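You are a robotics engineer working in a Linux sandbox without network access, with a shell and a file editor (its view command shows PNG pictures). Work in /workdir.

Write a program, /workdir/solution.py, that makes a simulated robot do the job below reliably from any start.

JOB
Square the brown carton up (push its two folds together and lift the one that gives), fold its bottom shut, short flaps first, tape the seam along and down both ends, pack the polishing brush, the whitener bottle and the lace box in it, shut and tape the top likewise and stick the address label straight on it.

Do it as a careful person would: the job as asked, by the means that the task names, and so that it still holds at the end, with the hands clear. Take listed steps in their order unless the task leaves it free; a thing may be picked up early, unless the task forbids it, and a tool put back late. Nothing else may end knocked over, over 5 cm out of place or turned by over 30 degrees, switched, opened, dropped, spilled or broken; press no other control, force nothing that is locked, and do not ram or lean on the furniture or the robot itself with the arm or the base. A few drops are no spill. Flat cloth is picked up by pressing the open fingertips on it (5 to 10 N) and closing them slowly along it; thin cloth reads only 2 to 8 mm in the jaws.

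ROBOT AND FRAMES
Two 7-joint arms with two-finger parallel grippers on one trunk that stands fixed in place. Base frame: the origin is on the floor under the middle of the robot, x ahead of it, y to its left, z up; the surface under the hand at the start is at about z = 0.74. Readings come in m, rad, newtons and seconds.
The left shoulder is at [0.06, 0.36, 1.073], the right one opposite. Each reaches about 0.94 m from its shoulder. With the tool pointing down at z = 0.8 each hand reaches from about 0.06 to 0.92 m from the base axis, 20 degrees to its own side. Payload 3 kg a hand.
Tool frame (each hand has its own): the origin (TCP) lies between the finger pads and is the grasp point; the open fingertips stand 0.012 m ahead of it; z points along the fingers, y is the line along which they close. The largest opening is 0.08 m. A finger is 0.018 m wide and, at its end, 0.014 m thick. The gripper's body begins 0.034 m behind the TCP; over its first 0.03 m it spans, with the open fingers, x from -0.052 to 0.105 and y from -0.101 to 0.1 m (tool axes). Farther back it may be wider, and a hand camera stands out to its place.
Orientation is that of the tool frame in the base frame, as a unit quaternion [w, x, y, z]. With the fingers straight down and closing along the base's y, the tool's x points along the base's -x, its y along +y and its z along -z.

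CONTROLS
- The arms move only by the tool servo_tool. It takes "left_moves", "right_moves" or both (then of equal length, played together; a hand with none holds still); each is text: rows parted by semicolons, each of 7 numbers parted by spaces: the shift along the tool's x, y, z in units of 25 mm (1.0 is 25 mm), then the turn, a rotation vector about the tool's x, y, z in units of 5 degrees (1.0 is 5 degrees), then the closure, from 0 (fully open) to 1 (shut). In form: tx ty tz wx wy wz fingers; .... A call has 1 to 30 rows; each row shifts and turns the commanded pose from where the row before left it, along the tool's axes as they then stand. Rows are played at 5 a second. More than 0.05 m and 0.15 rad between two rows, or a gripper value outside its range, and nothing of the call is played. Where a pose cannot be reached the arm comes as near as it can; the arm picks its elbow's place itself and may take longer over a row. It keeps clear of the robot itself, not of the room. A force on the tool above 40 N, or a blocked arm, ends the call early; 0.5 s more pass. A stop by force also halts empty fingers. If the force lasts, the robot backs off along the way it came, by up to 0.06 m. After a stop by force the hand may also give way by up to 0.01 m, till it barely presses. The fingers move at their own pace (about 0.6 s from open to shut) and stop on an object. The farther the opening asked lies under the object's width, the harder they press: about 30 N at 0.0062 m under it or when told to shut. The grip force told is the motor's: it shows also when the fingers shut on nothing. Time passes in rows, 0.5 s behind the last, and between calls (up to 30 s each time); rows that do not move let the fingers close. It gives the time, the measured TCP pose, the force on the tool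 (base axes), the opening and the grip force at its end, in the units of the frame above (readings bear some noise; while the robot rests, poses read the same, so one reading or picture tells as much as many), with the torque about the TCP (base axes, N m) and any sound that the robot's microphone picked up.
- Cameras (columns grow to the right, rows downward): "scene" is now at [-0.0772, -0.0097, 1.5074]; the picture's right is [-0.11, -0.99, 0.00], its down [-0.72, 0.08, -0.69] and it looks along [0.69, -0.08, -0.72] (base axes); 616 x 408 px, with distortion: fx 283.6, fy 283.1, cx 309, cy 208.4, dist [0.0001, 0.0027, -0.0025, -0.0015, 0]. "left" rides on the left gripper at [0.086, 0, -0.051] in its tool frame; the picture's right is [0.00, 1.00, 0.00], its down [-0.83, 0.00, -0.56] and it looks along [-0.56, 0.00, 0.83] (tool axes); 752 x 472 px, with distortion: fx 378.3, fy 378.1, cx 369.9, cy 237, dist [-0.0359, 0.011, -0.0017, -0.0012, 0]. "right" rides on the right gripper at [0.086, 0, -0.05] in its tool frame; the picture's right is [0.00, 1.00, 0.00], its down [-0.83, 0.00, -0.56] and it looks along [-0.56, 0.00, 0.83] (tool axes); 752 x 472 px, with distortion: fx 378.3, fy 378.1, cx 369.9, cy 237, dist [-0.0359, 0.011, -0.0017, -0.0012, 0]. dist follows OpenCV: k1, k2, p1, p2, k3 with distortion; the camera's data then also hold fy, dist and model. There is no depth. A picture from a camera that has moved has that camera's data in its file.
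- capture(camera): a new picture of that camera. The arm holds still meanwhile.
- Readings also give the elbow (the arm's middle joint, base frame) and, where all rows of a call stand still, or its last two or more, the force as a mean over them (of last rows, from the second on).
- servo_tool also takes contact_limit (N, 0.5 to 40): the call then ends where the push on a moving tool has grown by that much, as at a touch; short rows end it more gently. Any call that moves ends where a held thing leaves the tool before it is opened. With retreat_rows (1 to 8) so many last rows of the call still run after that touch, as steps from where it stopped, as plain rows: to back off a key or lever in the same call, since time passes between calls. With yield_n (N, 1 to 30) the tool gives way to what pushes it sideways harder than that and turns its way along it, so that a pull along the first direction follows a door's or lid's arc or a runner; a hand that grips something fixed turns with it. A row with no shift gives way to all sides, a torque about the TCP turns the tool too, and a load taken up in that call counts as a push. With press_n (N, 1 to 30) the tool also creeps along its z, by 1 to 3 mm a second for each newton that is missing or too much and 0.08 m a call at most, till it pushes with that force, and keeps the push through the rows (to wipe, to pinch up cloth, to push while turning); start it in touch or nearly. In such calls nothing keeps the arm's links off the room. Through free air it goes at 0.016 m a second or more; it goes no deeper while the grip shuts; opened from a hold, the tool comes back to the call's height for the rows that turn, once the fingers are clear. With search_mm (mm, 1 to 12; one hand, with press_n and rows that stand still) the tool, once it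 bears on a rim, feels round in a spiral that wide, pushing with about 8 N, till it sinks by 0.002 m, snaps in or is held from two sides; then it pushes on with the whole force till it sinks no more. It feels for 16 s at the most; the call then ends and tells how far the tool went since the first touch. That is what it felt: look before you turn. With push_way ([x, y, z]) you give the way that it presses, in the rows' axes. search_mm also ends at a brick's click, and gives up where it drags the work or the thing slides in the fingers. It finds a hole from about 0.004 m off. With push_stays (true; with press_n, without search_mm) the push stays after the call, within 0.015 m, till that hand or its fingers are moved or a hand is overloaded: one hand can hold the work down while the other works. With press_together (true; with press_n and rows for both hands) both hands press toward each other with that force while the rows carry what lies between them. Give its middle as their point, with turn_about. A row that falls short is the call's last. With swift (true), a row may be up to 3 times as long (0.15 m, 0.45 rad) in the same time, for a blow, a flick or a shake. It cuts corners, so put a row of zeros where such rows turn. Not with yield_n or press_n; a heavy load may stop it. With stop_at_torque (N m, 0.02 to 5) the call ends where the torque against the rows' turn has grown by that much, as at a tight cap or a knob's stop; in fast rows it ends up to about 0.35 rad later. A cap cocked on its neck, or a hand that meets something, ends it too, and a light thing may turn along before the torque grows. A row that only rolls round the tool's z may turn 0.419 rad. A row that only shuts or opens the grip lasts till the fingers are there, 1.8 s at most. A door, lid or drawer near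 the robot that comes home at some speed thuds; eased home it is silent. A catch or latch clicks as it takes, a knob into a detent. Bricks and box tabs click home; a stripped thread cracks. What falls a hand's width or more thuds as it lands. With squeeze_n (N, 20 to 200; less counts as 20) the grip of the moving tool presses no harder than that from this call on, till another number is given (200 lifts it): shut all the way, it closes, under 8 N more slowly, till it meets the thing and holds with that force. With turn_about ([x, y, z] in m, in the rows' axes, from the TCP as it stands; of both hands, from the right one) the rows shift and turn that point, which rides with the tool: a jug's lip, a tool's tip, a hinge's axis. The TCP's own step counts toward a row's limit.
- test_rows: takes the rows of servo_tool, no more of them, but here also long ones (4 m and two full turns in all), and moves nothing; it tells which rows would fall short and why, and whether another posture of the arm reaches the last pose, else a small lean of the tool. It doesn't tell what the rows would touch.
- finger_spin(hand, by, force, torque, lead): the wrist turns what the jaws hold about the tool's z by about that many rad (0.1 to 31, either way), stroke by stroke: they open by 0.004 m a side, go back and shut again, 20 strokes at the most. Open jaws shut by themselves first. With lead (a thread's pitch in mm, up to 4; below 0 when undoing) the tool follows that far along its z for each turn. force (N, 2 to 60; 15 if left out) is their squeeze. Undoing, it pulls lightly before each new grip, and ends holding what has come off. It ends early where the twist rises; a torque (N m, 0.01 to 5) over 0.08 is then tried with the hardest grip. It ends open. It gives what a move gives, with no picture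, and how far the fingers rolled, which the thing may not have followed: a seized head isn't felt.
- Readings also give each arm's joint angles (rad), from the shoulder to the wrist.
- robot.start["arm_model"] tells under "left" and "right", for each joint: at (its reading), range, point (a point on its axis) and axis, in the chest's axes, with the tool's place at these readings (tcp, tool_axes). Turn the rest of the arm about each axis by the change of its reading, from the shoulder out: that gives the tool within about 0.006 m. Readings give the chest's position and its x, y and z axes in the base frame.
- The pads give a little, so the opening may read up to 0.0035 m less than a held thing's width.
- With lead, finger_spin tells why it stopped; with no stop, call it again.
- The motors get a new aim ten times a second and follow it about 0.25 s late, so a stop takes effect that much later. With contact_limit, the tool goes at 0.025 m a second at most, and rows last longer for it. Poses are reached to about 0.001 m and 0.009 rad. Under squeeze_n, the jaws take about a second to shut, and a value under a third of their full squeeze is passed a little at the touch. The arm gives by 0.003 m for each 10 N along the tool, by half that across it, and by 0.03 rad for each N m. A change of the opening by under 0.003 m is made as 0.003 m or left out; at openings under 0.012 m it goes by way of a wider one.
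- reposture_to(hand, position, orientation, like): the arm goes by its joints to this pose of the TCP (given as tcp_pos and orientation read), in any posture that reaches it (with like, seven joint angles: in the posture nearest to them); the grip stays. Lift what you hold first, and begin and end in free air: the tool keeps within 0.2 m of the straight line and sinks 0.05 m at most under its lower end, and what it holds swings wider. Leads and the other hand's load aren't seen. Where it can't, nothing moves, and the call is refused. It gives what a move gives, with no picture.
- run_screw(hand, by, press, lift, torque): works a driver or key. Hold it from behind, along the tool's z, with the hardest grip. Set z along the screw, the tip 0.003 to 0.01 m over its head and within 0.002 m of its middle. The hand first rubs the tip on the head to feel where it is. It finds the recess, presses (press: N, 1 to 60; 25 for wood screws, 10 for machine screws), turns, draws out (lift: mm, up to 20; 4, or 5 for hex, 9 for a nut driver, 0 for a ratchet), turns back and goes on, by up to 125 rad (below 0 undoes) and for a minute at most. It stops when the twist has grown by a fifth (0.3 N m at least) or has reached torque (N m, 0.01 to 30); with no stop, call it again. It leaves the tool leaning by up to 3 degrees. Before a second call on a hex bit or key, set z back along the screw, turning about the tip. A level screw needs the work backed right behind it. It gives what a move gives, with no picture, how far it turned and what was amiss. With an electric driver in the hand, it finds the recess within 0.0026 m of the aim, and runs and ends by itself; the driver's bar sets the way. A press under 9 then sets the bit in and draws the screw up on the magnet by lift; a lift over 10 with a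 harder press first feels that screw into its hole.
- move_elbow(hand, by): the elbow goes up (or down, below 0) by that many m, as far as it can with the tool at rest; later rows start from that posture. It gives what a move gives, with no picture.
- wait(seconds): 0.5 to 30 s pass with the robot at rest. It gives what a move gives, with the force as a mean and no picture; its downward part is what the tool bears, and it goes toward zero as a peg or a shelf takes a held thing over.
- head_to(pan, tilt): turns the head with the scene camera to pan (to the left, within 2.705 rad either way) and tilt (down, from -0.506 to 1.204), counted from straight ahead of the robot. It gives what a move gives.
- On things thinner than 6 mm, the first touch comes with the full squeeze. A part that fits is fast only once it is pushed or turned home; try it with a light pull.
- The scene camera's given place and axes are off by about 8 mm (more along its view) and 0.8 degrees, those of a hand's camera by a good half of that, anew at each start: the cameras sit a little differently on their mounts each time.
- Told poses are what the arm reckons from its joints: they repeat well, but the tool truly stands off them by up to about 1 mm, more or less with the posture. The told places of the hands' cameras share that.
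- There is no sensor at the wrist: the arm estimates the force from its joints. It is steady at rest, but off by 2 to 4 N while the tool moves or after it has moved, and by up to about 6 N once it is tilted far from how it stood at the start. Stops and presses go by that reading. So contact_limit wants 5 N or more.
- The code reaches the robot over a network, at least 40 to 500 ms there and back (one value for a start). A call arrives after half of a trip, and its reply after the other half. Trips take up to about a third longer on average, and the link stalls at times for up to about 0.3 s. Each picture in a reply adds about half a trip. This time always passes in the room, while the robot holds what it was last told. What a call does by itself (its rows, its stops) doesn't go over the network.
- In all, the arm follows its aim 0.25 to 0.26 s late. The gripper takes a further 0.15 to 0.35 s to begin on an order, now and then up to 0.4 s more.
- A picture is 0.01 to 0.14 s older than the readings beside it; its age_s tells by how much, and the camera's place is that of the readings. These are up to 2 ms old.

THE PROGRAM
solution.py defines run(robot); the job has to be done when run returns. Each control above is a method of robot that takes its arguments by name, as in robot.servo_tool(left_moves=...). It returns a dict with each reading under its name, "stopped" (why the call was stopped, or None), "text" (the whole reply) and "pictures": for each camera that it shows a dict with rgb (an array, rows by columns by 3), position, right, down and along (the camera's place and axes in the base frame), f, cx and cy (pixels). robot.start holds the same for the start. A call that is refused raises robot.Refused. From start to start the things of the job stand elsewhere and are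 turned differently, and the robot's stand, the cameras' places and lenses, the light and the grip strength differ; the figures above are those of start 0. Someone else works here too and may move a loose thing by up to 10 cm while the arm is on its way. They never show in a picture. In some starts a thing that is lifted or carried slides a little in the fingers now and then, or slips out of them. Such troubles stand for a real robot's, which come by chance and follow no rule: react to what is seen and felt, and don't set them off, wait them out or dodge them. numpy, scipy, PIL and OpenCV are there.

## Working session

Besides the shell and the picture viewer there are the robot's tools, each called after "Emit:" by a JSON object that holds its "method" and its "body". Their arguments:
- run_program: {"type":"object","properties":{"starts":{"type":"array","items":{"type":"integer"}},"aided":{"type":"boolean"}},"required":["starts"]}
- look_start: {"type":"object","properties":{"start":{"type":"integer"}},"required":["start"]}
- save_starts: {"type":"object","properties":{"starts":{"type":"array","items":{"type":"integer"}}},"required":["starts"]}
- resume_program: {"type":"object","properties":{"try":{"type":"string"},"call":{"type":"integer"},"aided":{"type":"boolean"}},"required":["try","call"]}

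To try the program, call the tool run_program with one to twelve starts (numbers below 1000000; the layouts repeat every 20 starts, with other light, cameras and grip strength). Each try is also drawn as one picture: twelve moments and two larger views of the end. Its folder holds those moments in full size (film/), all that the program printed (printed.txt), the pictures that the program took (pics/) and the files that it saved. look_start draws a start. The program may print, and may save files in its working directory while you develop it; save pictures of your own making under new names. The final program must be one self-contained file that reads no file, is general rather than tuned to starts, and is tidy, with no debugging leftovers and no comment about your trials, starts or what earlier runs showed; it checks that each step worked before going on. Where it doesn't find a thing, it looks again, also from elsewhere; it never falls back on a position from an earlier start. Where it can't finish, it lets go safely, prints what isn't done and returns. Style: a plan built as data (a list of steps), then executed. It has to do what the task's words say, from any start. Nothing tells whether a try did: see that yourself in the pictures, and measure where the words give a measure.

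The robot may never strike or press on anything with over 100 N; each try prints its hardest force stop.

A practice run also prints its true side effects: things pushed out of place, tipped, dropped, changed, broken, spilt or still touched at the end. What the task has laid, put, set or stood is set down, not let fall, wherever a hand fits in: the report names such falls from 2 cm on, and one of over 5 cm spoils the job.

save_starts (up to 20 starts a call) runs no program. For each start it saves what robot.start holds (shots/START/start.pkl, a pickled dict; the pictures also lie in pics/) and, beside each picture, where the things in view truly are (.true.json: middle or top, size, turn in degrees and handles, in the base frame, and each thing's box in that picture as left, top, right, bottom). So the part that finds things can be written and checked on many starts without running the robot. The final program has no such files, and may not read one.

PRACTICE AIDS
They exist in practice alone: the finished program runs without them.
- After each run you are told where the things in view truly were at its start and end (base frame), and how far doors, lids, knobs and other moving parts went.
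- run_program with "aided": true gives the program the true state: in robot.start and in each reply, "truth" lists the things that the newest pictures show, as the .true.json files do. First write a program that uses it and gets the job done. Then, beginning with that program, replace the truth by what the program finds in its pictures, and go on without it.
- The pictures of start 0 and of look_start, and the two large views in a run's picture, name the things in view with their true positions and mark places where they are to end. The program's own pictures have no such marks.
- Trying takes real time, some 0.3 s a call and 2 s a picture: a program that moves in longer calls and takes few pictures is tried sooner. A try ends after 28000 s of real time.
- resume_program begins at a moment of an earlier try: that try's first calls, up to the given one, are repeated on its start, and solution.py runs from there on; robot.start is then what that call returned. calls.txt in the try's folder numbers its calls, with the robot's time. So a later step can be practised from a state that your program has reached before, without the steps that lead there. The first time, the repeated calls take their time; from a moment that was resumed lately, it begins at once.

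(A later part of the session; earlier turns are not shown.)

Emit:
{"method": "run_program", "body": {"starts": [160,161,162,163,164,165,166,167,168,169,170,171]}}

```text
start 160: the program ran to its end; ended at 1043 s after 506 calls; force stops 0; side effects: none; picture: runs/094_start160/film.png
truly, at the start (base frame, m): brown carton middle [0.524, -0.224, 0.742], turned -93.0 degrees; polishing brush middle [0.652, 0.187, 0.759], turned 19.0 degrees; brown carton inside top [0.48, -0.221, 0.828], turned -93.0 degrees; whitener bottle middle [0.524, -0.025, 0.775], turned 173.0 degrees; lace box middle [0.528, 0.1, 0.755], turned 117.0 degrees; address label middle [0.703, 0.03, 0.815], turned -77.0 degrees; brown carton back wall middle [0.514, -0.393, 0.752], turned to 178.0 degrees (shut 90.0, open 0.0); label feeder middle [0.728, 0.036, 0.777], turned -77.0 degrees; brown carton back top flap middle [0.608, -0.399, 0.752], turned to 0.0 degrees (shut 90.0, open 0.0); steel rod middle [0.605, 0.302, 0.762], turned 0.0 degrees; brown carton back bottom flap middle [0.421, -0.388, 0.752], turned to 0.0 degrees (shut 90.0, open 0.0); brown carton left bottom flap middle [0.436, -0.184, 0.749], turned to 0.0 degrees (shut 90.0, open 0.0); brown carton left wall middle [0.526, -0.189, 0.749], turned to 2.0 degrees (shut 90.0, open 0.0); steel rod middle [0.605, 0.336, 0.762], turned 0.0 degrees; brown carton front top flap middle [0.618, -0.229, 0.742], turned to 0.0 degrees (shut 90.0, open 0.0); brown carton left top flap middle [0.616, -0.194, 0.749], turned to 0.0 degrees (shut 90.0, open 0.0)
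truly, at the end (base frame, m): brown carton middle [0.459, -0.138, 0.792], turned 35.0 degrees; address label middle [0.473, -0.18, 0.845], turned -56.0 degrees
truly, parts that move: brown carton back wall turns from 90 (shut) to 0 (open) degrees: 178 at the start, 45.4 to 178 on the way, 90.8 at the end; brown carton back top flap turns from 90 (shut) to 0 (open) degrees: 0 at the start, -1.5 to 90.5 on the way, 90.4 at the end; brown carton back bottom flap turns from 90 (shut) to 0 (open) degrees: 0 at the start, -4.7 to 90.5 on the way, 90.2 at the end; brown carton left bottom flap turns from 90 (shut) to 0 (open) degrees: 0 at the start, -0.3 to 158.5 on the way, 89.7 at the end; brown carton left wall turns from 90 (shut) to 0 (open) degrees: 2 at the start, 2 to 134.6 on the way, 89.2 at the end; brown carton front top flap turns from 90 (shut) to 0 (open) degrees: 0 at the start, -1.2 to 90.6 on the way, 90.5 at the end; brown carton left top flap turns from 90 (shut) to 0 (open) degrees: 0 at the start, -1.3 to 156.2 on the way, 95.9 at the end; brown carton front bottom flap turns from 90 (shut) to 0 (open) degrees: 0 at the start, 0 to 90.6 on the way, 90 at the end
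The carton is packed, taped and labelled.

start 161: the program ran to its end; ended at 1146 s after 544 calls; force stops 0; side effects: none; picture: runs/094_start161/film.png
truly, at the start (base frame, m): brown carton middle [0.48, -0.065, 0.742], turned -90.0 degrees; polishing brush middle [0.415, 0.125, 0.759], turned 0.0 degrees; brown carton inside top [0.435, -0.065, 0.828], turned -90.0 degrees; whitener bottle middle [0.387, 0.207, 0.775], turned 10.0 degrees; lace box middle [0.353, 0.321, 0.755], turned 67.0 degrees; address label middle [0.59, 0.18, 0.815], turned -90.0 degrees; brown carton back wall middle [0.48, -0.235, 0.752], turned to 178.0 degrees (shut 90.0, open 0.0); steel rod middle [0.505, 0.452, 0.762], turned 0.0 degrees; brown carton back top flap middle [0.574, -0.235, 0.752], turned to 0.0 degrees (shut 90.0, open 0.0); steel rod middle [0.505, 0.486, 0.762], turned 0.0 degrees; brown carton back bottom flap middle [0.386, -0.235, 0.752], turned to 0.0 degrees (shut 90.0, open 0.0); steel rod middle [0.505, 0.52, 0.762], turned 0.0 degrees; brown carton left wall middle [0.48, -0.03, 0.749], turned to 2.0 degrees (shut 90.0, open 0.0); brown carton front top flap middle [0.574, -0.065, 0.742], turned to 0.0 degrees (shut 90.0, open 0.0); brown carton left top flap middle [0.57, -0.03, 0.749], turned to 0.0 degrees (shut 90.0, open 0.0); brown carton front bottom flap middle [0.386, -0.065, 0.742], turned to 0.0 degrees (shut 90.0, open 0.0)
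truly, at the end (base frame, m): brown carton middle [0.45, -0.066, 0.792], turned 51.0 degrees; address label middle [0.481, -0.1, 0.845], turned -39.0 degrees
truly, parts that move: brown carton back wall turns from 90 (shut) to 0 (open) degrees: 178 at the start, 45.2 to 178 on the way, 90.5 at the end; brown carton back top flap turns from 90 (shut) to 0 (open) degrees: 0 at the start, -1.5 to 90.6 on the way, 90.5 at the end; brown carton back bottom flap turns from 90 (shut) to 0 (open) degrees: 0 at the start, -5.1 to 90.5 on the way, 90 at the end; brown carton left wall turns from 90 (shut) to 0 (open) degrees: 2 at the start, 2 to 134.8 on the way, 89.5 at the end; brown carton front top flap turns from 90 (shut) to 0 (open) degrees: 0 at the start, -1.3 to 90.7 on the way, 90.6 at the end; brown carton left top flap turns from 90 (shut) to 0 (open) degrees: 0 at the start, -1.3 to 157 on the way, 96.8 at the end; brown carton front bottom flap turns from 90 (shut) to 0 (open) degrees: 0 at the start, 0 to 90.6 on the way, 90.4 at the end; brown carton left bottom flap turns from 90 (shut) to 0 (open) degrees: 0 at the start, -0.1 to 154.9 on the way, 90 at the end
Trouble while trying to pack the lace box: stopped (left hand): the held thing left the tool; the commanded pose is now the measured one
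The lace box has slipped out of the left hand.
Trouble while trying to tape the top: the arms found no free way
The carton is packed, taped and labelled.

start 162: the program ran to its end; ended at 1220 s after 555 calls; force stops 0; side effects: none; picture: runs/094_start162/film.png
truly, at the start (base frame, m): brown carton middle [0.549, -0.132, 0.742], turned -101.0 degrees; polishing brush middle [0.326, -0.078, 0.759], turned 30.0 degrees; brown carton inside top [0.505, -0.124, 0.828], turned -101.0 degrees; whitener bottle middle [0.342, 0.037, 0.775], turned -2.0 degrees; lace box middle [0.434, 0.14, 0.755], turned 85.0 degrees; address label middle [0.561, 0.125, 0.815], turned -64.0 degrees; brown carton back wall middle [0.517, -0.299, 0.752], turned to 178.0 degrees (shut 90.0, open 0.0); brown carton back bottom flap middle [0.425, -0.282, 0.752], turned to 0.0 degrees (shut 90.0, open 0.0); brown carton back top flap middle [0.61, -0.317, 0.752], turned to 0.0 degrees (shut 90.0, open 0.0); label feeder middle [0.585, 0.137, 0.777], turned -64.0 degrees; brown carton front bottom flap middle [0.456, -0.115, 0.742], turned to 0.0 degrees (shut 90.0, open 0.0); brown carton left wall middle [0.555, -0.098, 0.749], turned to 2.0 degrees (shut 90.0, open 0.0); brown carton left bottom flap middle [0.467, -0.081, 0.749], turned to 0.0 degrees (shut 90.0, open 0.0); brown carton front top flap middle [0.641, -0.15, 0.742], turned to 0.0 degrees (shut 90.0, open 0.0); brown carton left top flap middle [0.644, -0.114, 0.749], turned to 0.0 degrees (shut 90.0, open 0.0); leaflet middle [0.783, -0.251, 0.873], turned -96.0 degrees
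truly, at the end (base frame, m): brown carton middle [0.372, -0.194, 0.792], turned 50.0 degrees; address label middle [0.414, -0.216, 0.845], turned 141.0 degrees; brown carton left top flap middle [0.39, -0.306, 0.836], turned to 94.0 degrees (shut 90.0, open 0.0)
truly, parts that move: brown carton back wall turns from 90 (shut) to 0 (open) degrees: 178 at the start, 45.5 to 178 on the way, 92.3 at the end; brown carton back bottom flap turns from 90 (shut) to 0 (open) degrees: 0 at the start, -4.8 to 90.4 on the way, 90 at the end; brown carton back top flap turns from 90 (shut) to 0 (open) degrees: 0 at the start, -1.4 to 90.3 on the way, 90.3 at the end; brown carton front bottom flap turns from 90 (shut) to 0 (open) degrees: 0 at the start, 0 to 90.4 on the way, 90 at the end; brown carton left wall turns from 90 (shut) to 0 (open) degrees: 2 at the start, 2 to 134.5 on the way, 87.7 at the end; brown carton left bottom flap turns from 90 (shut) to 0 (open) degrees: 0 at the start, -0.2 to 153.7 on the way, 89.9 at the end; brown carton front top flap turns from 90 (shut) to 0 (open) degrees: 0 at the start, -0.9 to 90.4 on the way, 90.4 at the end; brown carton left top flap turns from 90 (shut) to 0 (open) degrees: 0 at the start, -1.3 to 155.2 on the way, 94 at the end
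The carton is packed, taped and labelled.

start 163: the program ran to its end; ended at 1282 s after 554 calls; force stops 0; side effects: none; picture: runs/094_start163/film.png
truly, at the start (base frame, m): brown carton middle [0.44, -0.304, 0.742], turned -91.0 degrees; polishing brush middle [0.362, 0.127, 0.759], turned 160.0 degrees; brown carton inside top [0.396, -0.303, 0.828], turned -91.0 degrees; whitener bottle middle [0.35, -0.082, 0.775], turned 90.0 degrees; lace box middle [0.352, 0.016, 0.755], turned -100.0 degrees; address label middle [0.58, -0.045, 0.815], turned -74.0 degrees; brown carton back wall middle [0.437, -0.474, 0.752], turned to 178.0 degrees (shut 90.0, open 0.0); brown carton back top flap middle [0.531, -0.475, 0.752], turned to 0.0 degrees (shut 90.0, open 0.0); brown carton back bottom flap middle [0.344, -0.472, 0.752], turned to 0.0 degrees (shut 90.0, open 0.0); brown carton front top flap middle [0.534, -0.305, 0.742], turned to 0.0 degrees (shut 90.0, open 0.0); brown carton left wall middle [0.441, -0.269, 0.749], turned to 2.0 degrees (shut 90.0, open 0.0); red tape gun middle [0.472, -0.654, 0.769], turned -8.0 degrees; brown carton left top flap middle [0.531, -0.27, 0.749], turned to 0.0 degrees (shut 90.0, open 0.0); brown carton front bottom flap middle [0.346, -0.302, 0.742], turned to 0.0 degrees (shut 90.0, open 0.0); brown carton left bottom flap middle [0.351, -0.267, 0.749], turned to 0.0 degrees (shut 90.0, open 0.0); leaflet middle [0.773, -0.467, 0.873], turned -87.0 degrees
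truly, at the end (base frame, m): brown carton middle [0.382, -0.219, 0.792], turned 40.0 degrees; whitener bottle middle [0.485, -0.311, 0.779], turned -131.0 degrees; address label middle [0.407, -0.261, 0.845], turned -50.0 degrees; brown carton left top flap middle [0.378, -0.333, 0.836], turned to 94.5 degrees (shut 90.0, open 0.0); brown carton back top flap middle [0.47, -0.315, 0.843], turned to 90.3 degrees (shut 90.0, open 0.0)
truly, parts that move: brown carton back wall turns from 90 (shut) to 0 (open) degrees: 178 at the start, 45.6 to 178 on the way, 92.1 at the end; brown carton back top flap turns from 90 (shut) to 0 (open) degrees: 0 at the start, -1.5 to 90.4 on the way, 90.3 at the end; brown carton back bottom flap turns from 90 (shut) to 0 (open) degrees: 0 at the start, -6.1 to 90.4 on the way, 90 at the end; brown carton front top flap turns from 90 (shut) to 0 (open) degrees: 0 at the start, -0.9 to 90.4 on the way, 90.4 at the end; brown carton left wall turns from 90 (shut) to 0 (open) degrees: 2 at the start, 2 to 134.4 on the way, 87.9 at the end; brown carton left top flap turns from 90 (shut) to 0 (open) degrees: 0 at the start, -1.4 to 155.9 on the way, 94.5 at the end; brown carton front bottom flap turns from 90 (shut) to 0 (open) degrees: 0 at the start, 0 to 90.5 on the way, 90.2 at the end; brown carton left bottom flap turns from 90 (shut) to 0 (open) degrees: 0 at the start, -0.2 to 163.9 on the way, 90 at the end
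Trouble while trying to tape the bottom: the tape gun cannot be led over the carton
The carton is packed, taped and labelled.

start 164: the program ran to its end; ended at 1289 s after 605 calls; force stops 0; side effects: none; picture: runs/094_start164/film.png
truly, at the start (base frame, m): brown carton middle [0.43, -0.065, 0.742], turned -90.0 degrees; polishing brush middle [0.375, 0.137, 0.759], turned 168.0 degrees; brown carton inside top [0.385, -0.065, 0.828], turned -90.0 degrees; whitener bottle middle [0.444, 0.233, 0.775], turned 16.0 degrees; lace box middle [0.348, 0.26, 0.755], turned -9.0 degrees; address label middle [0.54, 0.18, 0.815], turned -90.0 degrees; leaflet middle [0.799, -0.15, 0.873], turned -90.0 degrees; label feeder middle [0.566, 0.18, 0.777], turned -90.0 degrees; brown carton back top flap middle [0.524, -0.235, 0.752], turned to 0.0 degrees (shut 90.0, open 0.0); brown carton front top flap middle [0.524, -0.065, 0.742], turned to 0.0 degrees (shut 90.0, open 0.0); brown carton left top flap middle [0.52, -0.03, 0.749], turned to 0.0 degrees (shut 90.0, open 0.0); steel rod middle [0.455, 0.452, 0.762], turned 0.0 degrees; brown carton back wall middle [0.43, -0.235, 0.752], turned to 178.0 degrees (shut 90.0, open 0.0); steel rod middle [0.455, 0.486, 0.762], turned 0.0 degrees; brown carton left wall middle [0.43, -0.03, 0.749], turned to 2.0 degrees (shut 90.0, open 0.0); steel rod middle [0.455, 0.52, 0.762], turned 0.0 degrees
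truly, at the end (base frame, m): brown carton middle [0.401, -0.145, 0.792], turned 50.0 degrees; address label middle [0.43, -0.182, 0.845], turned -40.0 degrees
truly, parts that move: brown carton back top flap turns from 90 (shut) to 0 (open) degrees: 0 at the start, -1.5 to 90.5 on the way, 90.4 at the end; brown carton front top flap turns from 90 (shut) to 0 (open) degrees: 0 at the start, -0.8 to 90.4 on the way, 90.3 at the end; brown carton left top flap turns from 90 (shut) to 0 (open) degrees: 0 at the start, -1.3 to 157 on the way, 95.1 at the end; brown carton back wall turns from 90 (shut) to 0 (open) degrees: 178 at the start, 45.1 to 178 on the way, 88.5 at the end; brown carton left wall turns from 90 (shut) to 0 (open) degrees: 2 at the start, 2 to 134.9 on the way, 91.5 at the end; brown carton left bottom flap turns from 90 (shut) to 0 (open) degrees: 0 at the start, -0.7 to 154.9 on the way, 89.7 at the end; brown carton front bottom flap turns from 90 (shut) to 0 (open) degrees: 0 at the start, 0 to 90.4 on the way, 90.3 at the end; brown carton back bottom flap turns from 90 (shut) to 0 (open) degrees: 0 at the start, -5.2 to 90.4 on the way, 90.3 at the end
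Trouble while trying to turn the carton over: the arms found no free way
Trouble while trying to turn the carton over: stopped in row 5 (left hand): the held thing left the tool; the commanded pose is now the measured one
The carton is packed, taped and labelled.

start 165: the program ran to its end; ended at 1314 s after 599 calls; force stops 0; side effects: none; picture: runs/094_start165/film.png
truly, at the start (base frame, m): brown carton middle [0.514, -0.248, 0.742], turned -89.0 degrees; polishing brush middle [0.385, -0.021, 0.759], turned -164.0 degrees; brown carton inside top [0.469, -0.249, 0.828], turned -89.0 degrees; whitener bottle middle [0.37, 0.09, 0.775], turned -24.0 degrees; lace box middle [0.462, 0.131, 0.755], turned 178.0 degrees; address label middle [0.523, -0.015, 0.815], turned -87.0 degrees; brown carton back wall middle [0.517, -0.418, 0.752], turned to 178.0 degrees (shut 90.0, open 0.0); brown carton back bottom flap middle [0.423, -0.42, 0.752], turned to 0.0 degrees (shut 90.0, open 0.0); brown carton back top flap middle [0.61, -0.416, 0.752], turned to 0.0 degrees (shut 90.0, open 0.0); red tape gun middle [0.577, -0.651, 0.769], turned 8.0 degrees; brown carton front bottom flap middle [0.42, -0.25, 0.742], turned to 0.0 degrees (shut 90.0, open 0.0); brown carton left wall middle [0.513, -0.213, 0.749], turned to 2.0 degrees (shut 90.0, open 0.0); label feeder middle [0.549, -0.013, 0.777], turned -87.0 degrees; brown carton left bottom flap middle [0.423, -0.215, 0.749], turned to 0.0 degrees (shut 90.0, open 0.0); brown carton front top flap middle [0.608, -0.247, 0.742], turned to 0.0 degrees (shut 90.0, open 0.0); brown carton left top flap middle [0.603, -0.212, 0.749], turned to 0.0 degrees (shut 90.0, open 0.0)
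truly, at the end (base frame, m): brown carton middle [0.438, -0.245, 0.792], turned 21.0 degrees; address label middle [0.445, -0.292, 0.845], turned -69.0 degrees; brown carton back top flap middle [0.481, -0.368, 0.843], turned to 90.3 degrees (shut 90.0, open 0.0); brown carton left top flap middle [0.394, -0.356, 0.836], turned to 93.9 degrees (shut 90.0, open 0.0); brown carton front top flap middle [0.454, -0.285, 0.843], turned to 90.4 degrees (shut 90.0, open 0.0)
truly, parts that move: brown carton back wall turns from 90 (shut) to 0 (open) degrees: 178 at the start, 45.1 to 178 on the way, 88.5 at the end; brown carton back bottom flap turns from 90 (shut) to 0 (open) degrees: 0 at the start, -6.2 to 90.4 on the way, 90.3 at the end; brown carton back top flap turns from 90 (shut) to 0 (open) degrees: 0 at the start, -1.5 to 90.4 on the way, 90.3 at the end; brown carton front bottom flap turns from 90 (shut) to 0 (open) degrees: 0 at the start, 0 to 90.5 on the way, 90.2 at the end; brown carton left wall turns from 90 (shut) to 0 (open) degrees: 2 at the start, 2 to 134.9 on the way, 91.5 at the end; brown carton left bottom flap turns from 90 (shut) to 0 (open) degrees: 0 at the start, -0.7 to 154.7 on the way, 90 at the end; brown carton front top flap turns from 90 (shut) to 0 (open) degrees: 0 at the start, -0.9 to 90.4 on the way, 90.4 at the end; brown carton left top flap turns from 90 (shut) to 0 (open) degrees: 0 at the start, -1.3 to 155.1 on the way, 93.9 at the end
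Trouble while trying to turn the carton over: stopped in row 7 (left hand): the held thing left the tool; the commanded pose is now the measured one
Trouble while trying to pack the polishing brush: the left hand felt nothing
The carton is packed, taped and labelled.

start 166: the program ran to its end; ended at 1205 s after 532 calls; force stops 0; side effects: none; picture: runs/094_start166/film.png
truly, at the start (base frame, m): brown carton middle [0.619, -0.207, 0.742], turned -111.0 degrees; polishing brush middle [0.603, 0.045, 0.759], turned 20.0 degrees; brown carton inside top [0.577, -0.191, 0.828], turned -111.0 degrees; whitener bottle middle [0.611, 0.179, 0.775], turned 97.0 degrees; lace box middle [0.469, 0.135, 0.755], turned 49.0 degrees; address label middle [0.722, 0.009, 0.815], turned -95.0 degrees; label feeder middle [0.748, 0.007, 0.777], turned -95.0 degrees; steel rod middle [0.605, 0.302, 0.762], turned 0.0 degrees; steel rod middle [0.605, 0.336, 0.762], turned 0.0 degrees; brown carton back bottom flap middle [0.471, -0.333, 0.752], turned to 0.0 degrees (shut 90.0, open 0.0); brown carton back wall middle [0.559, -0.366, 0.752], turned to 178.0 degrees (shut 90.0, open 0.0); brown carton front bottom flap middle [0.531, -0.174, 0.742], turned to 0.0 degrees (shut 90.0, open 0.0); brown carton left bottom flap middle [0.547, -0.142, 0.749], turned to 0.0 degrees (shut 90.0, open 0.0); brown carton left wall middle [0.631, -0.174, 0.749], turned to 2.0 degrees (shut 90.0, open 0.0); steel rod middle [0.605, 0.37, 0.762], turned 0.0 degrees; brown carton back top flap middle [0.646, -0.399, 0.752], turned to 0.0 degrees (shut 90.0, open 0.0)
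truly, at the end (base frame, m): brown carton middle [0.478, -0.138, 0.792], turned 39.0 degrees; polishing brush middle [0.522, -0.226, 0.765], turned -55.0 degrees; lace box middle [0.538, -0.161, 0.761], turned -52.0 degrees; address label middle [0.511, -0.17, 0.845], turned 129.0 degrees
truly, parts that move: brown carton back bottom flap turns from 90 (shut) to 0 (open) degrees: 0 at the start, -6.4 to 90.4 on the way, 90.3 at the end; brown carton back wall turns from 90 (shut) to 0 (open) degrees: 178 at the start, 45.2 to 178 on the way, 91.9 at the end; brown carton front bottom flap turns from 90 (shut) to 0 (open) degrees: 0 at the start, 0 to 90.5 on the way, 90 at the end; brown carton left bottom flap turns from 90 (shut) to 0 (open) degrees: 0 at the start, -0.2 to 160.1 on the way, 89.7 at the end; brown carton left wall turns from 90 (shut) to 0 (open) degrees: 2 at the start, 2 to 134.8 on the way, 88.1 at the end; brown carton back top flap turns from 90 (shut) to 0 (open) degrees: 0 at the start, -1.5 to 90.4 on the way, 90.3 at the end; brown carton left top flap turns from 90 (shut) to 0 (open) degrees: 0 at the start, -1.2 to 153.9 on the way, 93.3 at the end; brown carton right top flap turns from 90 (shut) to 0 (open) degrees: -0 at the start, -1.3 to 154.3 on the way, 93.5 at the end
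The carton is packed, taped and labelled.

start 167: the program ran to its end; ended at 1137 s after 546 calls; force stops 0; side effects: none; picture: runs/094_start167/film.png
truly, at the start (base frame, m): polishing brush middle [0.479, 0.145, 0.759], turned 65.0 degrees; brown carton inside top [0.364, -0.123, 0.828], turned -68.0 degrees; whitener bottle middle [0.589, -0.015, 0.775], turned -87.0 degrees; lace box middle [0.353, 0.158, 0.755], turned 115.0 degrees; address label middle [0.619, 0.15, 0.815], turned -65.0 degrees; label feeder middle [0.642, 0.161, 0.777], turned -65.0 degrees; brown carton back wall middle [0.47, -0.263, 0.752], turned to 178.0 degrees (shut 90.0, open 0.0); steel rod middle [0.505, 0.402, 0.762], turned 0.0 degrees; brown carton back top flap middle [0.557, -0.227, 0.752], turned to 0.0 degrees (shut 90.0, open 0.0); brown carton back bottom flap middle [0.384, -0.299, 0.752], turned to 0.0 degrees (shut 90.0, open 0.0); steel rod middle [0.505, 0.436, 0.762], turned 0.0 degrees; steel rod middle [0.505, 0.47, 0.762], turned 0.0 degrees; steel rod middle [0.505, 0.504, 0.762], turned 0.0 degrees; brown carton front top flap middle [0.492, -0.07, 0.742], turned to 0.0 degrees (shut 90.0, open 0.0); brown carton front bottom flap middle [0.319, -0.142, 0.742], turned to 0.0 degrees (shut 90.0, open 0.0); brown carton left wall middle [0.392, -0.074, 0.749], turned to 2.0 degrees (shut 90.0, open 0.0)
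truly, at the end (base frame, m): brown carton middle [0.459, -0.141, 0.792], turned 40.0 degrees; polishing brush middle [0.507, -0.23, 0.765], turned 127.0 degrees; lace box middle [0.518, -0.162, 0.761], turned 130.0 degrees; address label middle [0.496, -0.172, 0.845], turned 131.0 degrees
truly, parts that move: brown carton back wall turns from 90 (shut) to 0 (open) degrees: 178 at the start, 45.3 to 178 on the way, 91.9 at the end; brown carton back top flap turns from 90 (shut) to 0 (open) degrees: 0 at the start, -1.5 to 90.4 on the way, 90.3 at the end; brown carton back bottom flap turns from 90 (shut) to 0 (open) degrees: 0 at the start, -5.6 to 90.4 on the way, 90 at the end; brown carton front top flap turns from 90 (shut) to 0 (open) degrees: 0 at the start, -0.8 to 90.4 on the way, 90.4 at the end; brown carton front bottom flap turns from 90 (shut) to 0 (open) degrees: 0 at the start, 0 to 90.4 on the way, 90.3 at the end; brown carton left wall turns from 90 (shut) to 0 (open) degrees: 2 at the start, 2 to 134.7 on the way, 88.1 at the end; brown carton left top flap turns from 90 (shut) to 0 (open) degrees: 0 at the start, -1.3 to 153.4 on the way, 94.2 at the end; brown carton left bottom flap turns from 90 (shut) to 0 (open) degrees: 0 at the start, -0.6 to 154.5 on the way, 89.9 at the end
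Trouble while trying to lay the label on: the arms found no free way
The carton is packed, taped and labelled.

start 168: the program ran to its end; ended at 1295 s after 532 calls; force stops 0; side effects: none; picture: runs/094_start168/film.png
truly, at the start (base frame, m): brown carton middle [0.516, -0.218, 0.742], turned -120.0 degrees; polishing brush middle [0.345, 0.028, 0.759], turned 106.0 degrees; brown carton inside top [0.478, -0.195, 0.828], turned -120.0 degrees; whitener bottle middle [0.498, 0.22, 0.775], turned 147.0 degrees; lace box middle [0.309, 0.172, 0.755], turned -71.0 degrees; address label middle [0.489, 0.024, 0.815], turned -91.0 degrees; brown carton back wall middle [0.431, -0.365, 0.752], turned to 178.0 degrees (shut 90.0, open 0.0); brown carton back bottom flap middle [0.35, -0.318, 0.752], turned to 0.0 degrees (shut 90.0, open 0.0); brown carton back top flap middle [0.513, -0.412, 0.752], turned to 0.0 degrees (shut 90.0, open 0.0); label feeder middle [0.515, 0.024, 0.777], turned -91.0 degrees; brown carton left wall middle [0.534, -0.187, 0.749], turned to 2.0 degrees (shut 90.0, open 0.0); brown carton front bottom flap middle [0.435, -0.171, 0.742], turned to 0.0 degrees (shut 90.0, open 0.0); brown carton left bottom flap middle [0.456, -0.142, 0.749], turned to 0.0 degrees (shut 90.0, open 0.0); brown carton front top flap middle [0.598, -0.265, 0.742], turned to 0.0 degrees (shut 90.0, open 0.0); brown carton left top flap middle [0.612, -0.232, 0.749], turned to 0.0 degrees (shut 90.0, open 0.0); steel rod middle [0.455, 0.352, 0.762], turned 0.0 degrees
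truly, at the end (base frame, m): brown carton middle [0.486, -0.316, 0.792], turned -135.0 degrees; address label middle [0.454, -0.283, 0.845], turned 135.0 degrees; brown carton right top flap middle [0.366, -0.31, 0.836], turned to 94.2 degrees (shut 90.0, open 0.0); brown carton front top flap middle [0.455, -0.285, 0.843], turned to 90.4 degrees (shut 90.0, open 0.0)
truly, parts that move: brown carton back wall turns from 90 (shut) to 0 (open) degrees: 178 at the start, 45.3 to 178 on the way, 91.9 at the end; brown carton back bottom flap turns from 90 (shut) to 0 (open) degrees: 0 at the start, -6 to 90.5 on the way, 90 at the end; brown carton back top flap turns from 90 (shut) to 0 (open) degrees: 0 at the start, -1.5 to 90.5 on the way, 90.4 at the end; brown carton left wall turns from 90 (shut) to 0 (open) degrees: 2 at the start, 2 to 134.7 on the way, 88.1 at the end; brown carton front bottom flap turns from 90 (shut) to 0 (open) degrees: 0 at the start, 0 to 90.4 on the way, 90 at the end; brown carton left bottom flap turns from 90 (shut) to 0 (open) degrees: 0 at the start, -0.2 to 155.6 on the way, 89.9 at the end; brown carton front top flap turns from 90 (shut) to 0 (open) degrees: 0 at the start, -1.5 to 90.4 on the way, 90.4 at the end; brown carton left top flap turns from 90 (shut) to 0 (open) degrees: 0 at the start, -1.3 to 154.8 on the way, 93.9 at the end
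The carton is packed, taped and labelled.

start 169: the program ran to its end; ended at 1353 s after 680 calls; force stops 0; side effects: none; picture: runs/094_start169/film.png
truly, at the start (base frame, m): polishing brush middle [0.38, 0.015, 0.759], turned 113.0 degrees; brown carton inside top [0.388, -0.213, 0.828], turned -74.0 degrees; whitener bottle middle [0.315, 0.192, 0.775], turned 179.0 degrees; lace box middle [0.453, 0.2, 0.755], turned 30.0 degrees; address label middle [0.58, 0.053, 0.815], turned -58.0 degrees; label feeder middle [0.602, 0.067, 0.777], turned -58.0 degrees; brown carton back wall middle [0.477, -0.364, 0.752], turned to 178.0 degrees (shut 90.0, open 0.0); brown carton back top flap middle [0.568, -0.338, 0.752], turned to 0.0 degrees (shut 90.0, open 0.0); brown carton back bottom flap middle [0.387, -0.39, 0.752], turned to 0.0 degrees (shut 90.0, open 0.0); steel rod middle [0.455, 0.352, 0.762], turned 0.0 degrees; leaflet middle [0.757, -0.293, 0.873], turned -97.0 degrees; brown carton front top flap middle [0.521, -0.175, 0.742], turned to 0.0 degrees (shut 90.0, open 0.0); brown carton left wall middle [0.421, -0.167, 0.749], turned to 2.0 degrees (shut 90.0, open 0.0); brown carton left top flap middle [0.508, -0.142, 0.749], turned to 0.0 degrees (shut 90.0, open 0.0); steel rod middle [0.455, 0.386, 0.762], turned 0.0 degrees; brown carton front bottom flap middle [0.341, -0.226, 0.742], turned to 0.0 degrees (shut 90.0, open 0.0)
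truly, at the end (base frame, m): brown carton middle [0.403, -0.114, 0.792], turned 11.0 degrees; address label middle [0.401, -0.161, 0.845], turned -79.0 degrees
truly, parts that move: brown carton back wall turns from 90 (shut) to 0 (open) degrees: 178 at the start, 46 to 178 on the way, 87.9 at the end; brown carton back top flap turns from 90 (shut) to 0 (open) degrees: 0 at the start, -1.5 to 90.4 on the way, 90.3 at the end; brown carton back bottom flap turns from 90 (shut) to 0 (open) degrees: 0 at the start, -6.1 to 90.4 on the way, 90.2 at the end; brown carton front top flap turns from 90 (shut) to 0 (open) degrees: 0 at the start, -0.7 to 90.4 on the way, 90.3 at the end; brown carton left wall turns from 90 (shut) to 0 (open) degrees: 2 at the start, 2 to 134 on the way, 92.1 at the end; brown carton left top flap turns from 90 (shut) to 0 (open) degrees: 0 at the start, -1.1 to 155.2 on the way, 93.9 at the end; brown carton front bottom flap turns from 90 (shut) to 0 (open) degrees: 0 at the start, 0 to 90.4 on the way, 90 at the end; brown carton left bottom flap turns from 90 (shut) to 0 (open) degrees: 0 at the start, 0 to 154.7 on the way, 89.7 at the end
Trouble while trying to tape the bottom: the arms found no free way
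Trouble while trying to pack the whitener bottle: the right hand missed the whitener bottle
Trouble while trying to lay the label on: the arms found no free way
The carton is packed, taped and labelled.

start 170: the program ran to its end; ended at 1244 s after 601 calls; force stops 0; side effects: none; picture: runs/094_start170/film.png
truly, at the start (base frame, m): brown carton middle [0.476, -0.184, 0.742], turned -82.0 degrees; polishing brush middle [0.421, -0.002, 0.759], turned 163.0 degrees; brown carton inside top [0.432, -0.191, 0.828], turned -82.0 degrees; whitener bottle middle [0.309, 0.099, 0.775], turned -123.0 degrees; lace box middle [0.399, 0.187, 0.755], turned -77.0 degrees; address label middle [0.506, 0.139, 0.815], turned -100.0 degrees; brown carton back top flap middle [0.593, -0.339, 0.752], turned to 0.0 degrees (shut 90.0, open 0.0); brown carton back wall middle [0.5, -0.353, 0.752], turned to 178.0 degrees (shut 90.0, open 0.0); label feeder middle [0.531, 0.135, 0.777], turned -100.0 degrees; red tape gun middle [0.475, -0.545, 0.769], turned -1.0 degrees; brown carton back bottom flap middle [0.407, -0.366, 0.752], turned to 0.0 degrees (shut 90.0, open 0.0); brown carton front top flap middle [0.569, -0.171, 0.742], turned to 0.0 degrees (shut 90.0, open 0.0); leaflet middle [0.796, -0.187, 0.873], turned -82.0 degrees; brown carton left top flap middle [0.56, -0.137, 0.749], turned to 0.0 degrees (shut 90.0, open 0.0); brown carton left wall middle [0.471, -0.15, 0.749], turned to 2.0 degrees (shut 90.0, open 0.0); steel rod middle [0.455, 0.352, 0.762], turned 0.0 degrees
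truly, at the end (base frame, m): brown carton middle [0.432, -0.174, 0.792], turned 40.0 degrees; polishing brush middle [0.477, -0.261, 0.765], turned -52.0 degrees; whitener bottle middle [0.532, -0.26, 0.781], turned -41.0 degrees; lace box middle [0.49, -0.196, 0.761], turned 130.0 degrees; address label middle [0.463, -0.202, 0.845], turned 130.0 degrees
truly, parts that move: brown carton back top flap turns from 90 (shut) to 0 (open) degrees: 0 at the start, -1.5 to 90.4 on the way, 90.3 at the end; brown carton back wall turns from 90 (shut) to 0 (open) degrees: 178 at the start, 46 to 178 on the way, 91.9 at the end; brown carton back bottom flap turns from 90 (shut) to 0 (open) degrees: 0 at the start, -5.6 to 90.3 on the way, 90 at the end; brown carton front top flap turns from 90 (shut) to 0 (open) degrees: 0 at the start, -0.9 to 90.5 on the way, 90.4 at the end; brown carton left top flap turns from 90 (shut) to 0 (open) degrees: 0 at the start, -1.3 to 156.2 on the way, 95.1 at the end; brown carton left wall turns from 90 (shut) to 0 (open) degrees: 2 at the start, 2 to 134 on the way, 88.1 at the end; brown carton left bottom flap turns from 90 (shut) to 0 (open) degrees: 0 at the start, -0.1 to 154.3 on the way, 89.9 at the end; brown carton front bottom flap turns from 90 (shut) to 0 (open) degrees: 0 at the start, 0 to 90.5 on the way, 90.2 at the end
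Trouble while trying to square the carton up: moved meanwhile: address label
The carton is packed, taped and labelled.

start 171: the program ran to its end; ended at 963 s after 508 calls; force stops 0; side effects: none; picture: runs/094_start171/film.png
truly, at the start (base frame, m): brown carton middle [0.608, -0.239, 0.742], turned -100.0 degrees; polishing brush middle [0.485, 0.002, 0.759], turned 57.0 degrees; brown carton inside top [0.564, -0.232, 0.828], turned -100.0 degrees; whitener bottle middle [0.443, 0.192, 0.775], turned -44.0 degrees; lace box middle [0.624, 0.127, 0.755], turned -100.0 degrees; address label middle [0.743, 0.03, 0.815], turned -77.0 degrees; brown carton back wall middle [0.58, -0.407, 0.752], turned to 178.0 degrees (shut 90.0, open 0.0); brown carton back bottom flap middle [0.488, -0.391, 0.752], turned to 0.0 degrees (shut 90.0, open 0.0); steel rod middle [0.605, 0.302, 0.762], turned 0.0 degrees; brown carton front bottom flap middle [0.516, -0.224, 0.742], turned to 0.0 degrees (shut 90.0, open 0.0); brown carton left wall middle [0.614, -0.205, 0.749], turned to 2.0 degrees (shut 90.0, open 0.0); brown carton back top flap middle [0.673, -0.422, 0.752], turned to 0.0 degrees (shut 90.0, open 0.0); brown carton left bottom flap middle [0.526, -0.19, 0.749], turned to 0.0 degrees (shut 90.0, open 0.0); steel rod middle [0.605, 0.336, 0.762], turned 0.0 degrees; brown carton front top flap middle [0.701, -0.255, 0.742], turned to 0.0 degrees (shut 90.0, open 0.0); brown carton left top flap middle [0.703, -0.219, 0.749], turned to 0.0 degrees (shut 90.0, open 0.0)
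truly, at the end (base frame, m): brown carton middle [0.495, -0.088, 0.792], turned 31.0 degrees; polishing brush middle [0.525, -0.179, 0.765], turned -62.0 degrees; whitener bottle middle [0.579, -0.189, 0.781], turned 132.0 degrees; lace box middle [0.551, -0.12, 0.762], turned 120.0 degrees; address label middle [0.743, 0.03, 0.815], turned -77.0 degrees
truly, parts that move: brown carton back wall turns from 90 (shut) to 0 (open) degrees: 178 at the start, 45.9 to 178 on the way, 91.4 at the end; brown carton back bottom flap turns from 90 (shut) to 0 (open) degrees: 0 at the start, -7.1 to 90.4 on the way, 90.3 at the end; brown carton front bottom flap turns from 90 (shut) to 0 (open) degrees: 0 at the start, -0.1 to 90.5 on the way, 90.2 at the end; brown carton left wall turns from 90 (shut) to 0 (open) degrees: 2 at the start, 2 to 134.1 on the way, 88.6 at the end; brown carton back top flap turns from 90 (shut) to 0 (open) degrees: 0 at the start, -1.5 to 88.3 on the way, 50.6 at the end; brown carton left bottom flap turns from 90 (shut) to 0 (open) degrees: 0 at the start, 0 to 154.5 on the way, 90 at the end; brown carton front top flap turns from 90 (shut) to 0 (open) degrees: 0 at the start, -1.1 to 86.7 on the way, 49.5 at the end; brown carton left top flap turns from 90 (shut) to 0 (open) degrees: 0 at the start, -1.4 to 153.9 on the way, 93.2 at the end
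Trouble while trying to tape the top: the tape gun has been moved
Trouble while trying to tape the top: the right hand met something above the tape gun
Trouble while trying to tape the top: the right hand met something above the tape gun
Trouble while trying to tape the top: the right hand met something above the tape gun
Trouble while trying to tape the top: the right hand met something above the tape gun
Trouble while trying to tape the top: the right hand met something above the tape gun
Trouble while trying to tape the top: the right hand met something above the tape gun
Trouble while trying to tape the top: the right hand met something above the tape gun
Trouble while trying to tape the top: the right hand met something above the tape gun
Trouble while trying to tape the top: the right hand met something above the tape gun
Not done: tape the top; lay the label on; press the label down; put the tape gun back
```

```bash
cd /workdir
ls runs/094_start171 runs/094_start171/film; ls runs/094_start171/pics | tail -12; tail -22 runs/094_start171/calls.txt
```

```text
runs/094_start171:
calls.txt
film
film.png
pics
printed.txt
solution.py

runs/094_start171/film:
00_0s.png
01_87s.png
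02_189s.png
03_391s.png
04_505s.png
05_634s.png
06_771s.png
07_807s.png
08_847s.png
09_889s.png
10_928s.png
11_963s.png
520_scene.json
520_scene.png
521_right.json
521_right.png
528_scene.json
528_scene.png
533_scene.json
533_scene.png
534_right.json
534_right.png
541_scene.json
541_scene.png
487 928.5 s capture
488 929.0 s capture
489 930.7 s servo_tool
490 932.6 s servo_tool
491 936.4 s servo_tool
492 937.9 s wait
493 940.4 s reposture_to
494 942.0 s reposture_to
495 942.1 s capture
496 945.9 s reposture_to
497 947.5 s reposture_to
498 947.6 s test_rows
499 949.4 s servo_tool
500 949.4 s capture
501 950.0 s capture
502 951.7 s servo_tool
503 953.6 s servo_tool
504 957.6 s servo_tool
505 959.1 s wait
506 960.8 s reposture_to
507 963.1 s reposture_to
508 963.2 s capture
```

View /workdir/runs/094_start171/film.png

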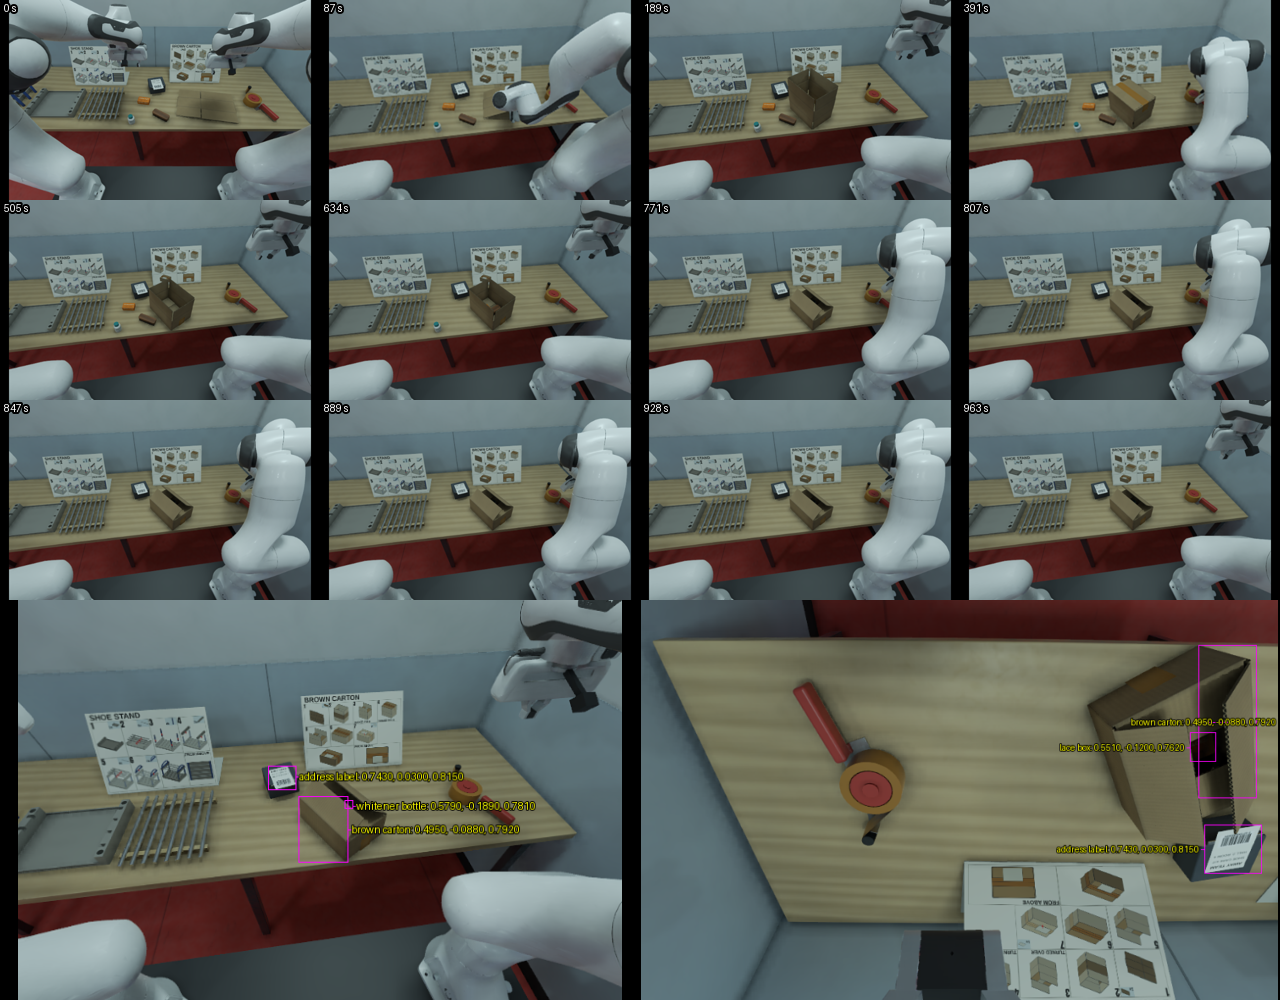

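```bash
cd /workdir && ls runs/094_start171/pics | grep right.png | tr '\n' ' '; cat runs/094_start171/pics/534_right.json | head -c 900; echo; cat parts/44_views.py | sed -n 95,259p
```

```text
000_right.png 022_right.png 024_right.png 027_right.png 148_right.png 339_right.png 361_right.png 419_right.png 430_right.png 443_right.png 456_right.png 469_right.png 482_right.png 495_right.png 508_right.png 521_right.png 534_right.png {"position": [0.4762, -0.7373, 0.9091], "right": [-0.3269, 0.945, 0.0006], "down": [0.6302, 0.2175, 0.7453], "along": [0.7043, 0.2439, -0.6667], "f": 378.3, "cx": 369.9, "cy": 237.0, "fy": 378.1, "dist": [-0.0359, 0.011, -0.0017, -0.0012, 0], "model": "radial", "age_s": 0.049}

def crimson(light, red, blue):
    return (red > 0.36) & (blue > -0.12) | (red > 0.1) & (blue > 0.14)


def teal(light, red, blue):
    return red < -0.3


BRUSH, BOTTLE, BOX, LABEL = "polishing brush", "whitener bottle", "lace box", "address label"
GUN, LEAFLET, FALLEN, ON_EDGE = "tape gun", "leaflet", "fallen bottle", "tape gun on its edge"
GOODS = (BOX, BRUSH, BOTTLE)
UPSET = {BOTTLE: FALLEN, GUN: ON_EDGE}
SYMMETRY = {BOX: 180, BRUSH: 180, BOTTLE: 0.01, LABEL: 180, GUN: 360, FALLEN: 360}
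HALF_TURN, FULL_TURN = range(-90, 90, 30), range(0, 360, 30)
FALLEN_CAP = vec(0.028, 0, TABLE + 0.021)
HANDLE = prism(-0.087, -0.017, 0.129, 0.02, 0.016, 0.044, 0.004)
KINDS = {
    BOX: Kind([prism(0, 0, 0.085, 0.048, 0.001, 0.03)], orange, HALF_TURN),
    BRUSH: Kind([prism(0, 0, 0.118, 0.041, 0.021, 0.035, 0.011)], brown, HALF_TURN),
    BOTTLE: Kind([prism(0, 0, 0.028, 0.028, 0.0555, 0.071, 0.014)], teal, (0,)),
    GUN: Kind([prism(0.036, 0.0095, 0.074, 0.074, 0.0535, 0.0545, 0.037), HANDLE], crimson, FULL_TURN),
    ON_EDGE: Kind([on_edge(part) for part in (prism(0.036, 0.011, 0.104, 0.104, 0.006, 0.054, 0.052), HANDLE,
                                              prism(0.115, -0.0495, 0.076, 0.024, 0.006, 0.054, 0.012))],
                  lambda *colour: crimson(*colour) | orange(*colour), FULL_TURN),
    LABEL: Kind([prism(0, 0, 0.114, 0.076, 0.0745, 0.075)], white, (-30, 0, 30)),
    LEAFLET: Kind([np.array([(x, y, z) for y in (-0.21, 0.21) for x, z in ((0, TABLE), (0.1, 1.03))])], white, (0,)),
    FALLEN: Kind([np.array([(x, r * cos(a), FALLEN_CAP[2] + r * sin(a)) for a in FULL_TURN
                            for x, r in ((-0.0355, 0.0205), (0.015, 0.0205), (0.0355, 0.014))])],
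                 lambda *colour: white(*colour) | teal(*colour), FULL_TURN),
}
ON_ITS_SIDE = {
    BOX: Kind([prism(0, 0, 0.085, 0.03, 0.001, 0.048)], orange, HALF_TURN),
    BRUSH: Kind([prism(0, 0, 0.118, 0.037, 0.002, 0.038, 0.008)], lambda *colour: brown(*colour) | (colour[0] < -0.8), HALF_TURN),
}


def posed(points, pose):
    """Points of a thing that stands at (x, y, yaw)."""
    return points @ turn(Z, pose[2]).T + vec(pose[0], pose[1], 0)


def hulls(view, kind, pose):
    flat = [view.project(posed(part, pose)) for part in kind.parts]
    return [points[cv2.convexHull(points.astype(np.float32), returnPoints=False)[:, 0]] for points in flat]


def misfit(view, kind, pose, outline):
    """How many pixels the outline lies outside of the thing, less an even spread that blur accounts for."""
    distances = []
    for hull in hulls(view, kind, pose):
        sides = np.roll(hull, -1, 0) - hull
        normals = sides[:, ::-1] * (1, -1) / (np.linalg.norm(sides, axis=1, keepdims=True) + 1e-9)
        distances.append((outline @ normals.T - (hull * normals).sum(1)).max(1))
    distances = np.min(distances, 0)
    return distances - np.clip(np.average(distances, weights=1 / (1 + (distances / 2) ** 4)), -1.5, 1.5)


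def shape_of(view, outlines):
    mask = np.zeros(view.arm_depth.shape, np.uint8)
    for outline in outlines:
        cv2.fillConvexPoly(mask, np.clip(outline, -5000, 5000).round().astype(np.int32), 1)
    return mask > 0


def outlines_of(mask):
    return [c[:, 0] for c in cv2.findContours(mask.astype(np.uint8), cv2.RETR_EXTERNAL, cv2.CHAIN_APPROX_NONE)[0]]


def grown(mask, by=1):
    return cv2.dilate(mask.astype(np.uint8), np.ones((2 * by + 1, 2 * by + 1))) > 0


def agreement(view, kind, pose, patch, free):
    """How well a thing at a pose matches a patch of the picture, and how much of it would be in sight."""
    shapes = hulls(view, kind, pose)
    model = shape_of(view, shapes) & free
    return ((model & grown(patch) | patch & grown(model)).sum() / (1 + (model | patch).sum()),
            model.sum() / (1 + sum(cv2.contourArea(shape.astype(np.float32)) for shape in shapes)))


def sightings(view, kind, free):
    """Every patch of the kind's colour in the free part of a picture, with the pose that fits it, the best first."""
    inner = cv2.erode(free.astype(np.uint8), np.ones((5, 5)), borderValue=0)
    mask = cv2.morphologyEx((kind.colour(*np.moveaxis(view.colour, 2, 0)) & free).astype(np.uint8),
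                            cv2.MORPH_CLOSE, np.ones((3, 3)))
    mask = cv2.morphologyEx(mask, cv2.MORPH_OPEN, np.ones((3, 3)))
    corners = np.concatenate(kind.parts)
    middle, reach = corners.mean(0), np.linalg.norm(np.ptp(corners, axis=0)[:2])
    anchors = [middle, kind.parts[0].mean(0)][:len(kind.parts)]
    patches = [outline for outline in outlines_of(mask) if len(outline) > 14]
    places = np.array([view.on_level(view.ray(patch.mean(0)), middle[2]) for patch in patches])
    found = []
    for patch, place in zip(patches, places):
        if len(kind.parts) == 1:
            group = outlines_of(shape_of(view, [cv2.convexHull(patch)]))
        else:
            group = [p for p, other in zip(patches, places) if np.linalg.norm(other - place) < 0.7 * reach]
        outline = np.concatenate(group)
        spread = view.on_level(view.ray(outline), middle[2])
        outline = outline[inner[outline[:, 1], outline[:, 0]] > 0].astype(float)
        if len(outline) < 12 or not 0.4 < np.linalg.norm(np.ptp(spread, axis=0)) / reach < 2.6:
            continue
        outline = outline[::1 + len(outline) // 90]
        fits = [(least_squares(lambda xy: misfit(view, kind, (*xy, yaw), outline), (spread.mean(0) - turn(Z, yaw) @ anchor)[:2],
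                               x_scale=0.01, loss="soft_l1", max_nfev=8), yaw) for yaw in kind.yaws for anchor in anchors]
        fit, yaw = min(fits, key=lambda tried: tried[0].cost)
        pose = (*fit.x, yaw)
        for loss in ("soft_l1", "cauchy"):
            pose = least_squares(lambda pose: misfit(view, kind, pose, outline), pose, x_scale=(0.01, 0.01, 10), loss=loss,
                                 max_nfev=15).x
        pose[2] = wrap(pose[2])
        filled = (cv2.fillPoly(np.zeros_like(mask), group, 1) > 0) & free
        found.append(Sighting(pose, view, outline, filled, *agreement(view, kind, pose, filled, free)))
    return sorted(found, key=lambda s: -s.match * min(1, s.seen + 0.2))


def bare_wood(view, xs, ys):
    """For a grid of points at the table's height, whether they show bare wood and whether they show at all."""
    grid = np.stack(np.broadcast_arrays(xs[:, None], ys, TABLE), -1)
    light, red, blue = np.moveaxis(view.sample(view.colour, view.project(grid)), 2, 0)
    shown = view.shows(grid)
    return (light > -0.45) & (np.abs(red) < 0.12) & (np.abs(blue) < 0.1) & shown, shown


def table_top(view):
    """The table, from where its wood begins ahead of the robot and ends to the right."""
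    xs, ys = np.arange(0.1, 1.3, 0.004), np.arange(0.3, -1.4, -0.01)
    wood, shown = bare_wood(view, xs, ys)
    ahead = ys > -0.45
    rows = np.flatnonzero(wood[:, ahead].sum(1) > 0.5 * np.maximum(shown[:, ahead].sum(1), 20))
    if not len(rows):
        raise Trouble("the table is not to be seen")
    front = xs[rows[0]]
    deep = (xs > front + 0.25) & (xs < front + 0.6)
    right = ys[np.flatnonzero(wood[deep].sum(0) > 0.3 * np.maximum(shown[deep].sum(0), 10))[-1]]
    return upright_block((front + 0.34, right + 1.0), 0, 0.68, 2.0, TABLE - 0.04, TABLE)


def other_work(view, edge, beyond):
    """A low block over whatever covers the table to the left of the job's things."""
    xs, ys = edge + np.arange(0.05, 0.35, 0.005), beyond + np.arange(0.07, 0.5, 0.003)
    wood, shown = bare_wood(view, xs, ys)
    covered = np.flatnonzero(wood.sum(0) < 0.5 * np.maximum(shown.sum(0), 10))
    return upright_block((edge + 0.22, ys[covered.min(initial=len(ys) - 1)] + 0.39), 0, 0.4, 0.8, TABLE, TABLE + 0.03)


def calibrate(seen, mounts):
    """Adjusts the cameras' mounts so that all sightings of each thing agree. Gives the things' poses."""
    names = list(seen)
    spread = np.concatenate([np.repeat((0.006, 0.01) if camera == "scene" else (0.003, 0.005), 3) for camera in mounts])

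    def residuals(numbers):
        for mount, values in zip(mounts.values(), numbers[:18].reshape(3, 6)):
            mount[:] = values
        misses = [misfit(s.view, KINDS[name], pose, s.outline) for name, pose in zip(names, numbers[18:].reshape(-1, 3))
                  for s in seen[name]]
        return np.concatenate([numbers[:18] / spread]
                              + [np.sign(m) * np.sqrt(np.log1p(m ** 2) * 20 / len(m)) for m in misses])

    numbers = np.concatenate([np.zeros(18)] + [np.median([s.pose for s in seen[name]], 0) for name in names])
    scale = np.concatenate([spread, np.tile((0.005, 0.005, 3), len(names))])
    numbers = least_squares(residuals, numbers, x_scale=scale, max_nfev=40, ftol=1e-4).x
    residuals(numbers)
    return dict(zip(names, numbers[18:].reshape(-1, 3)))
```

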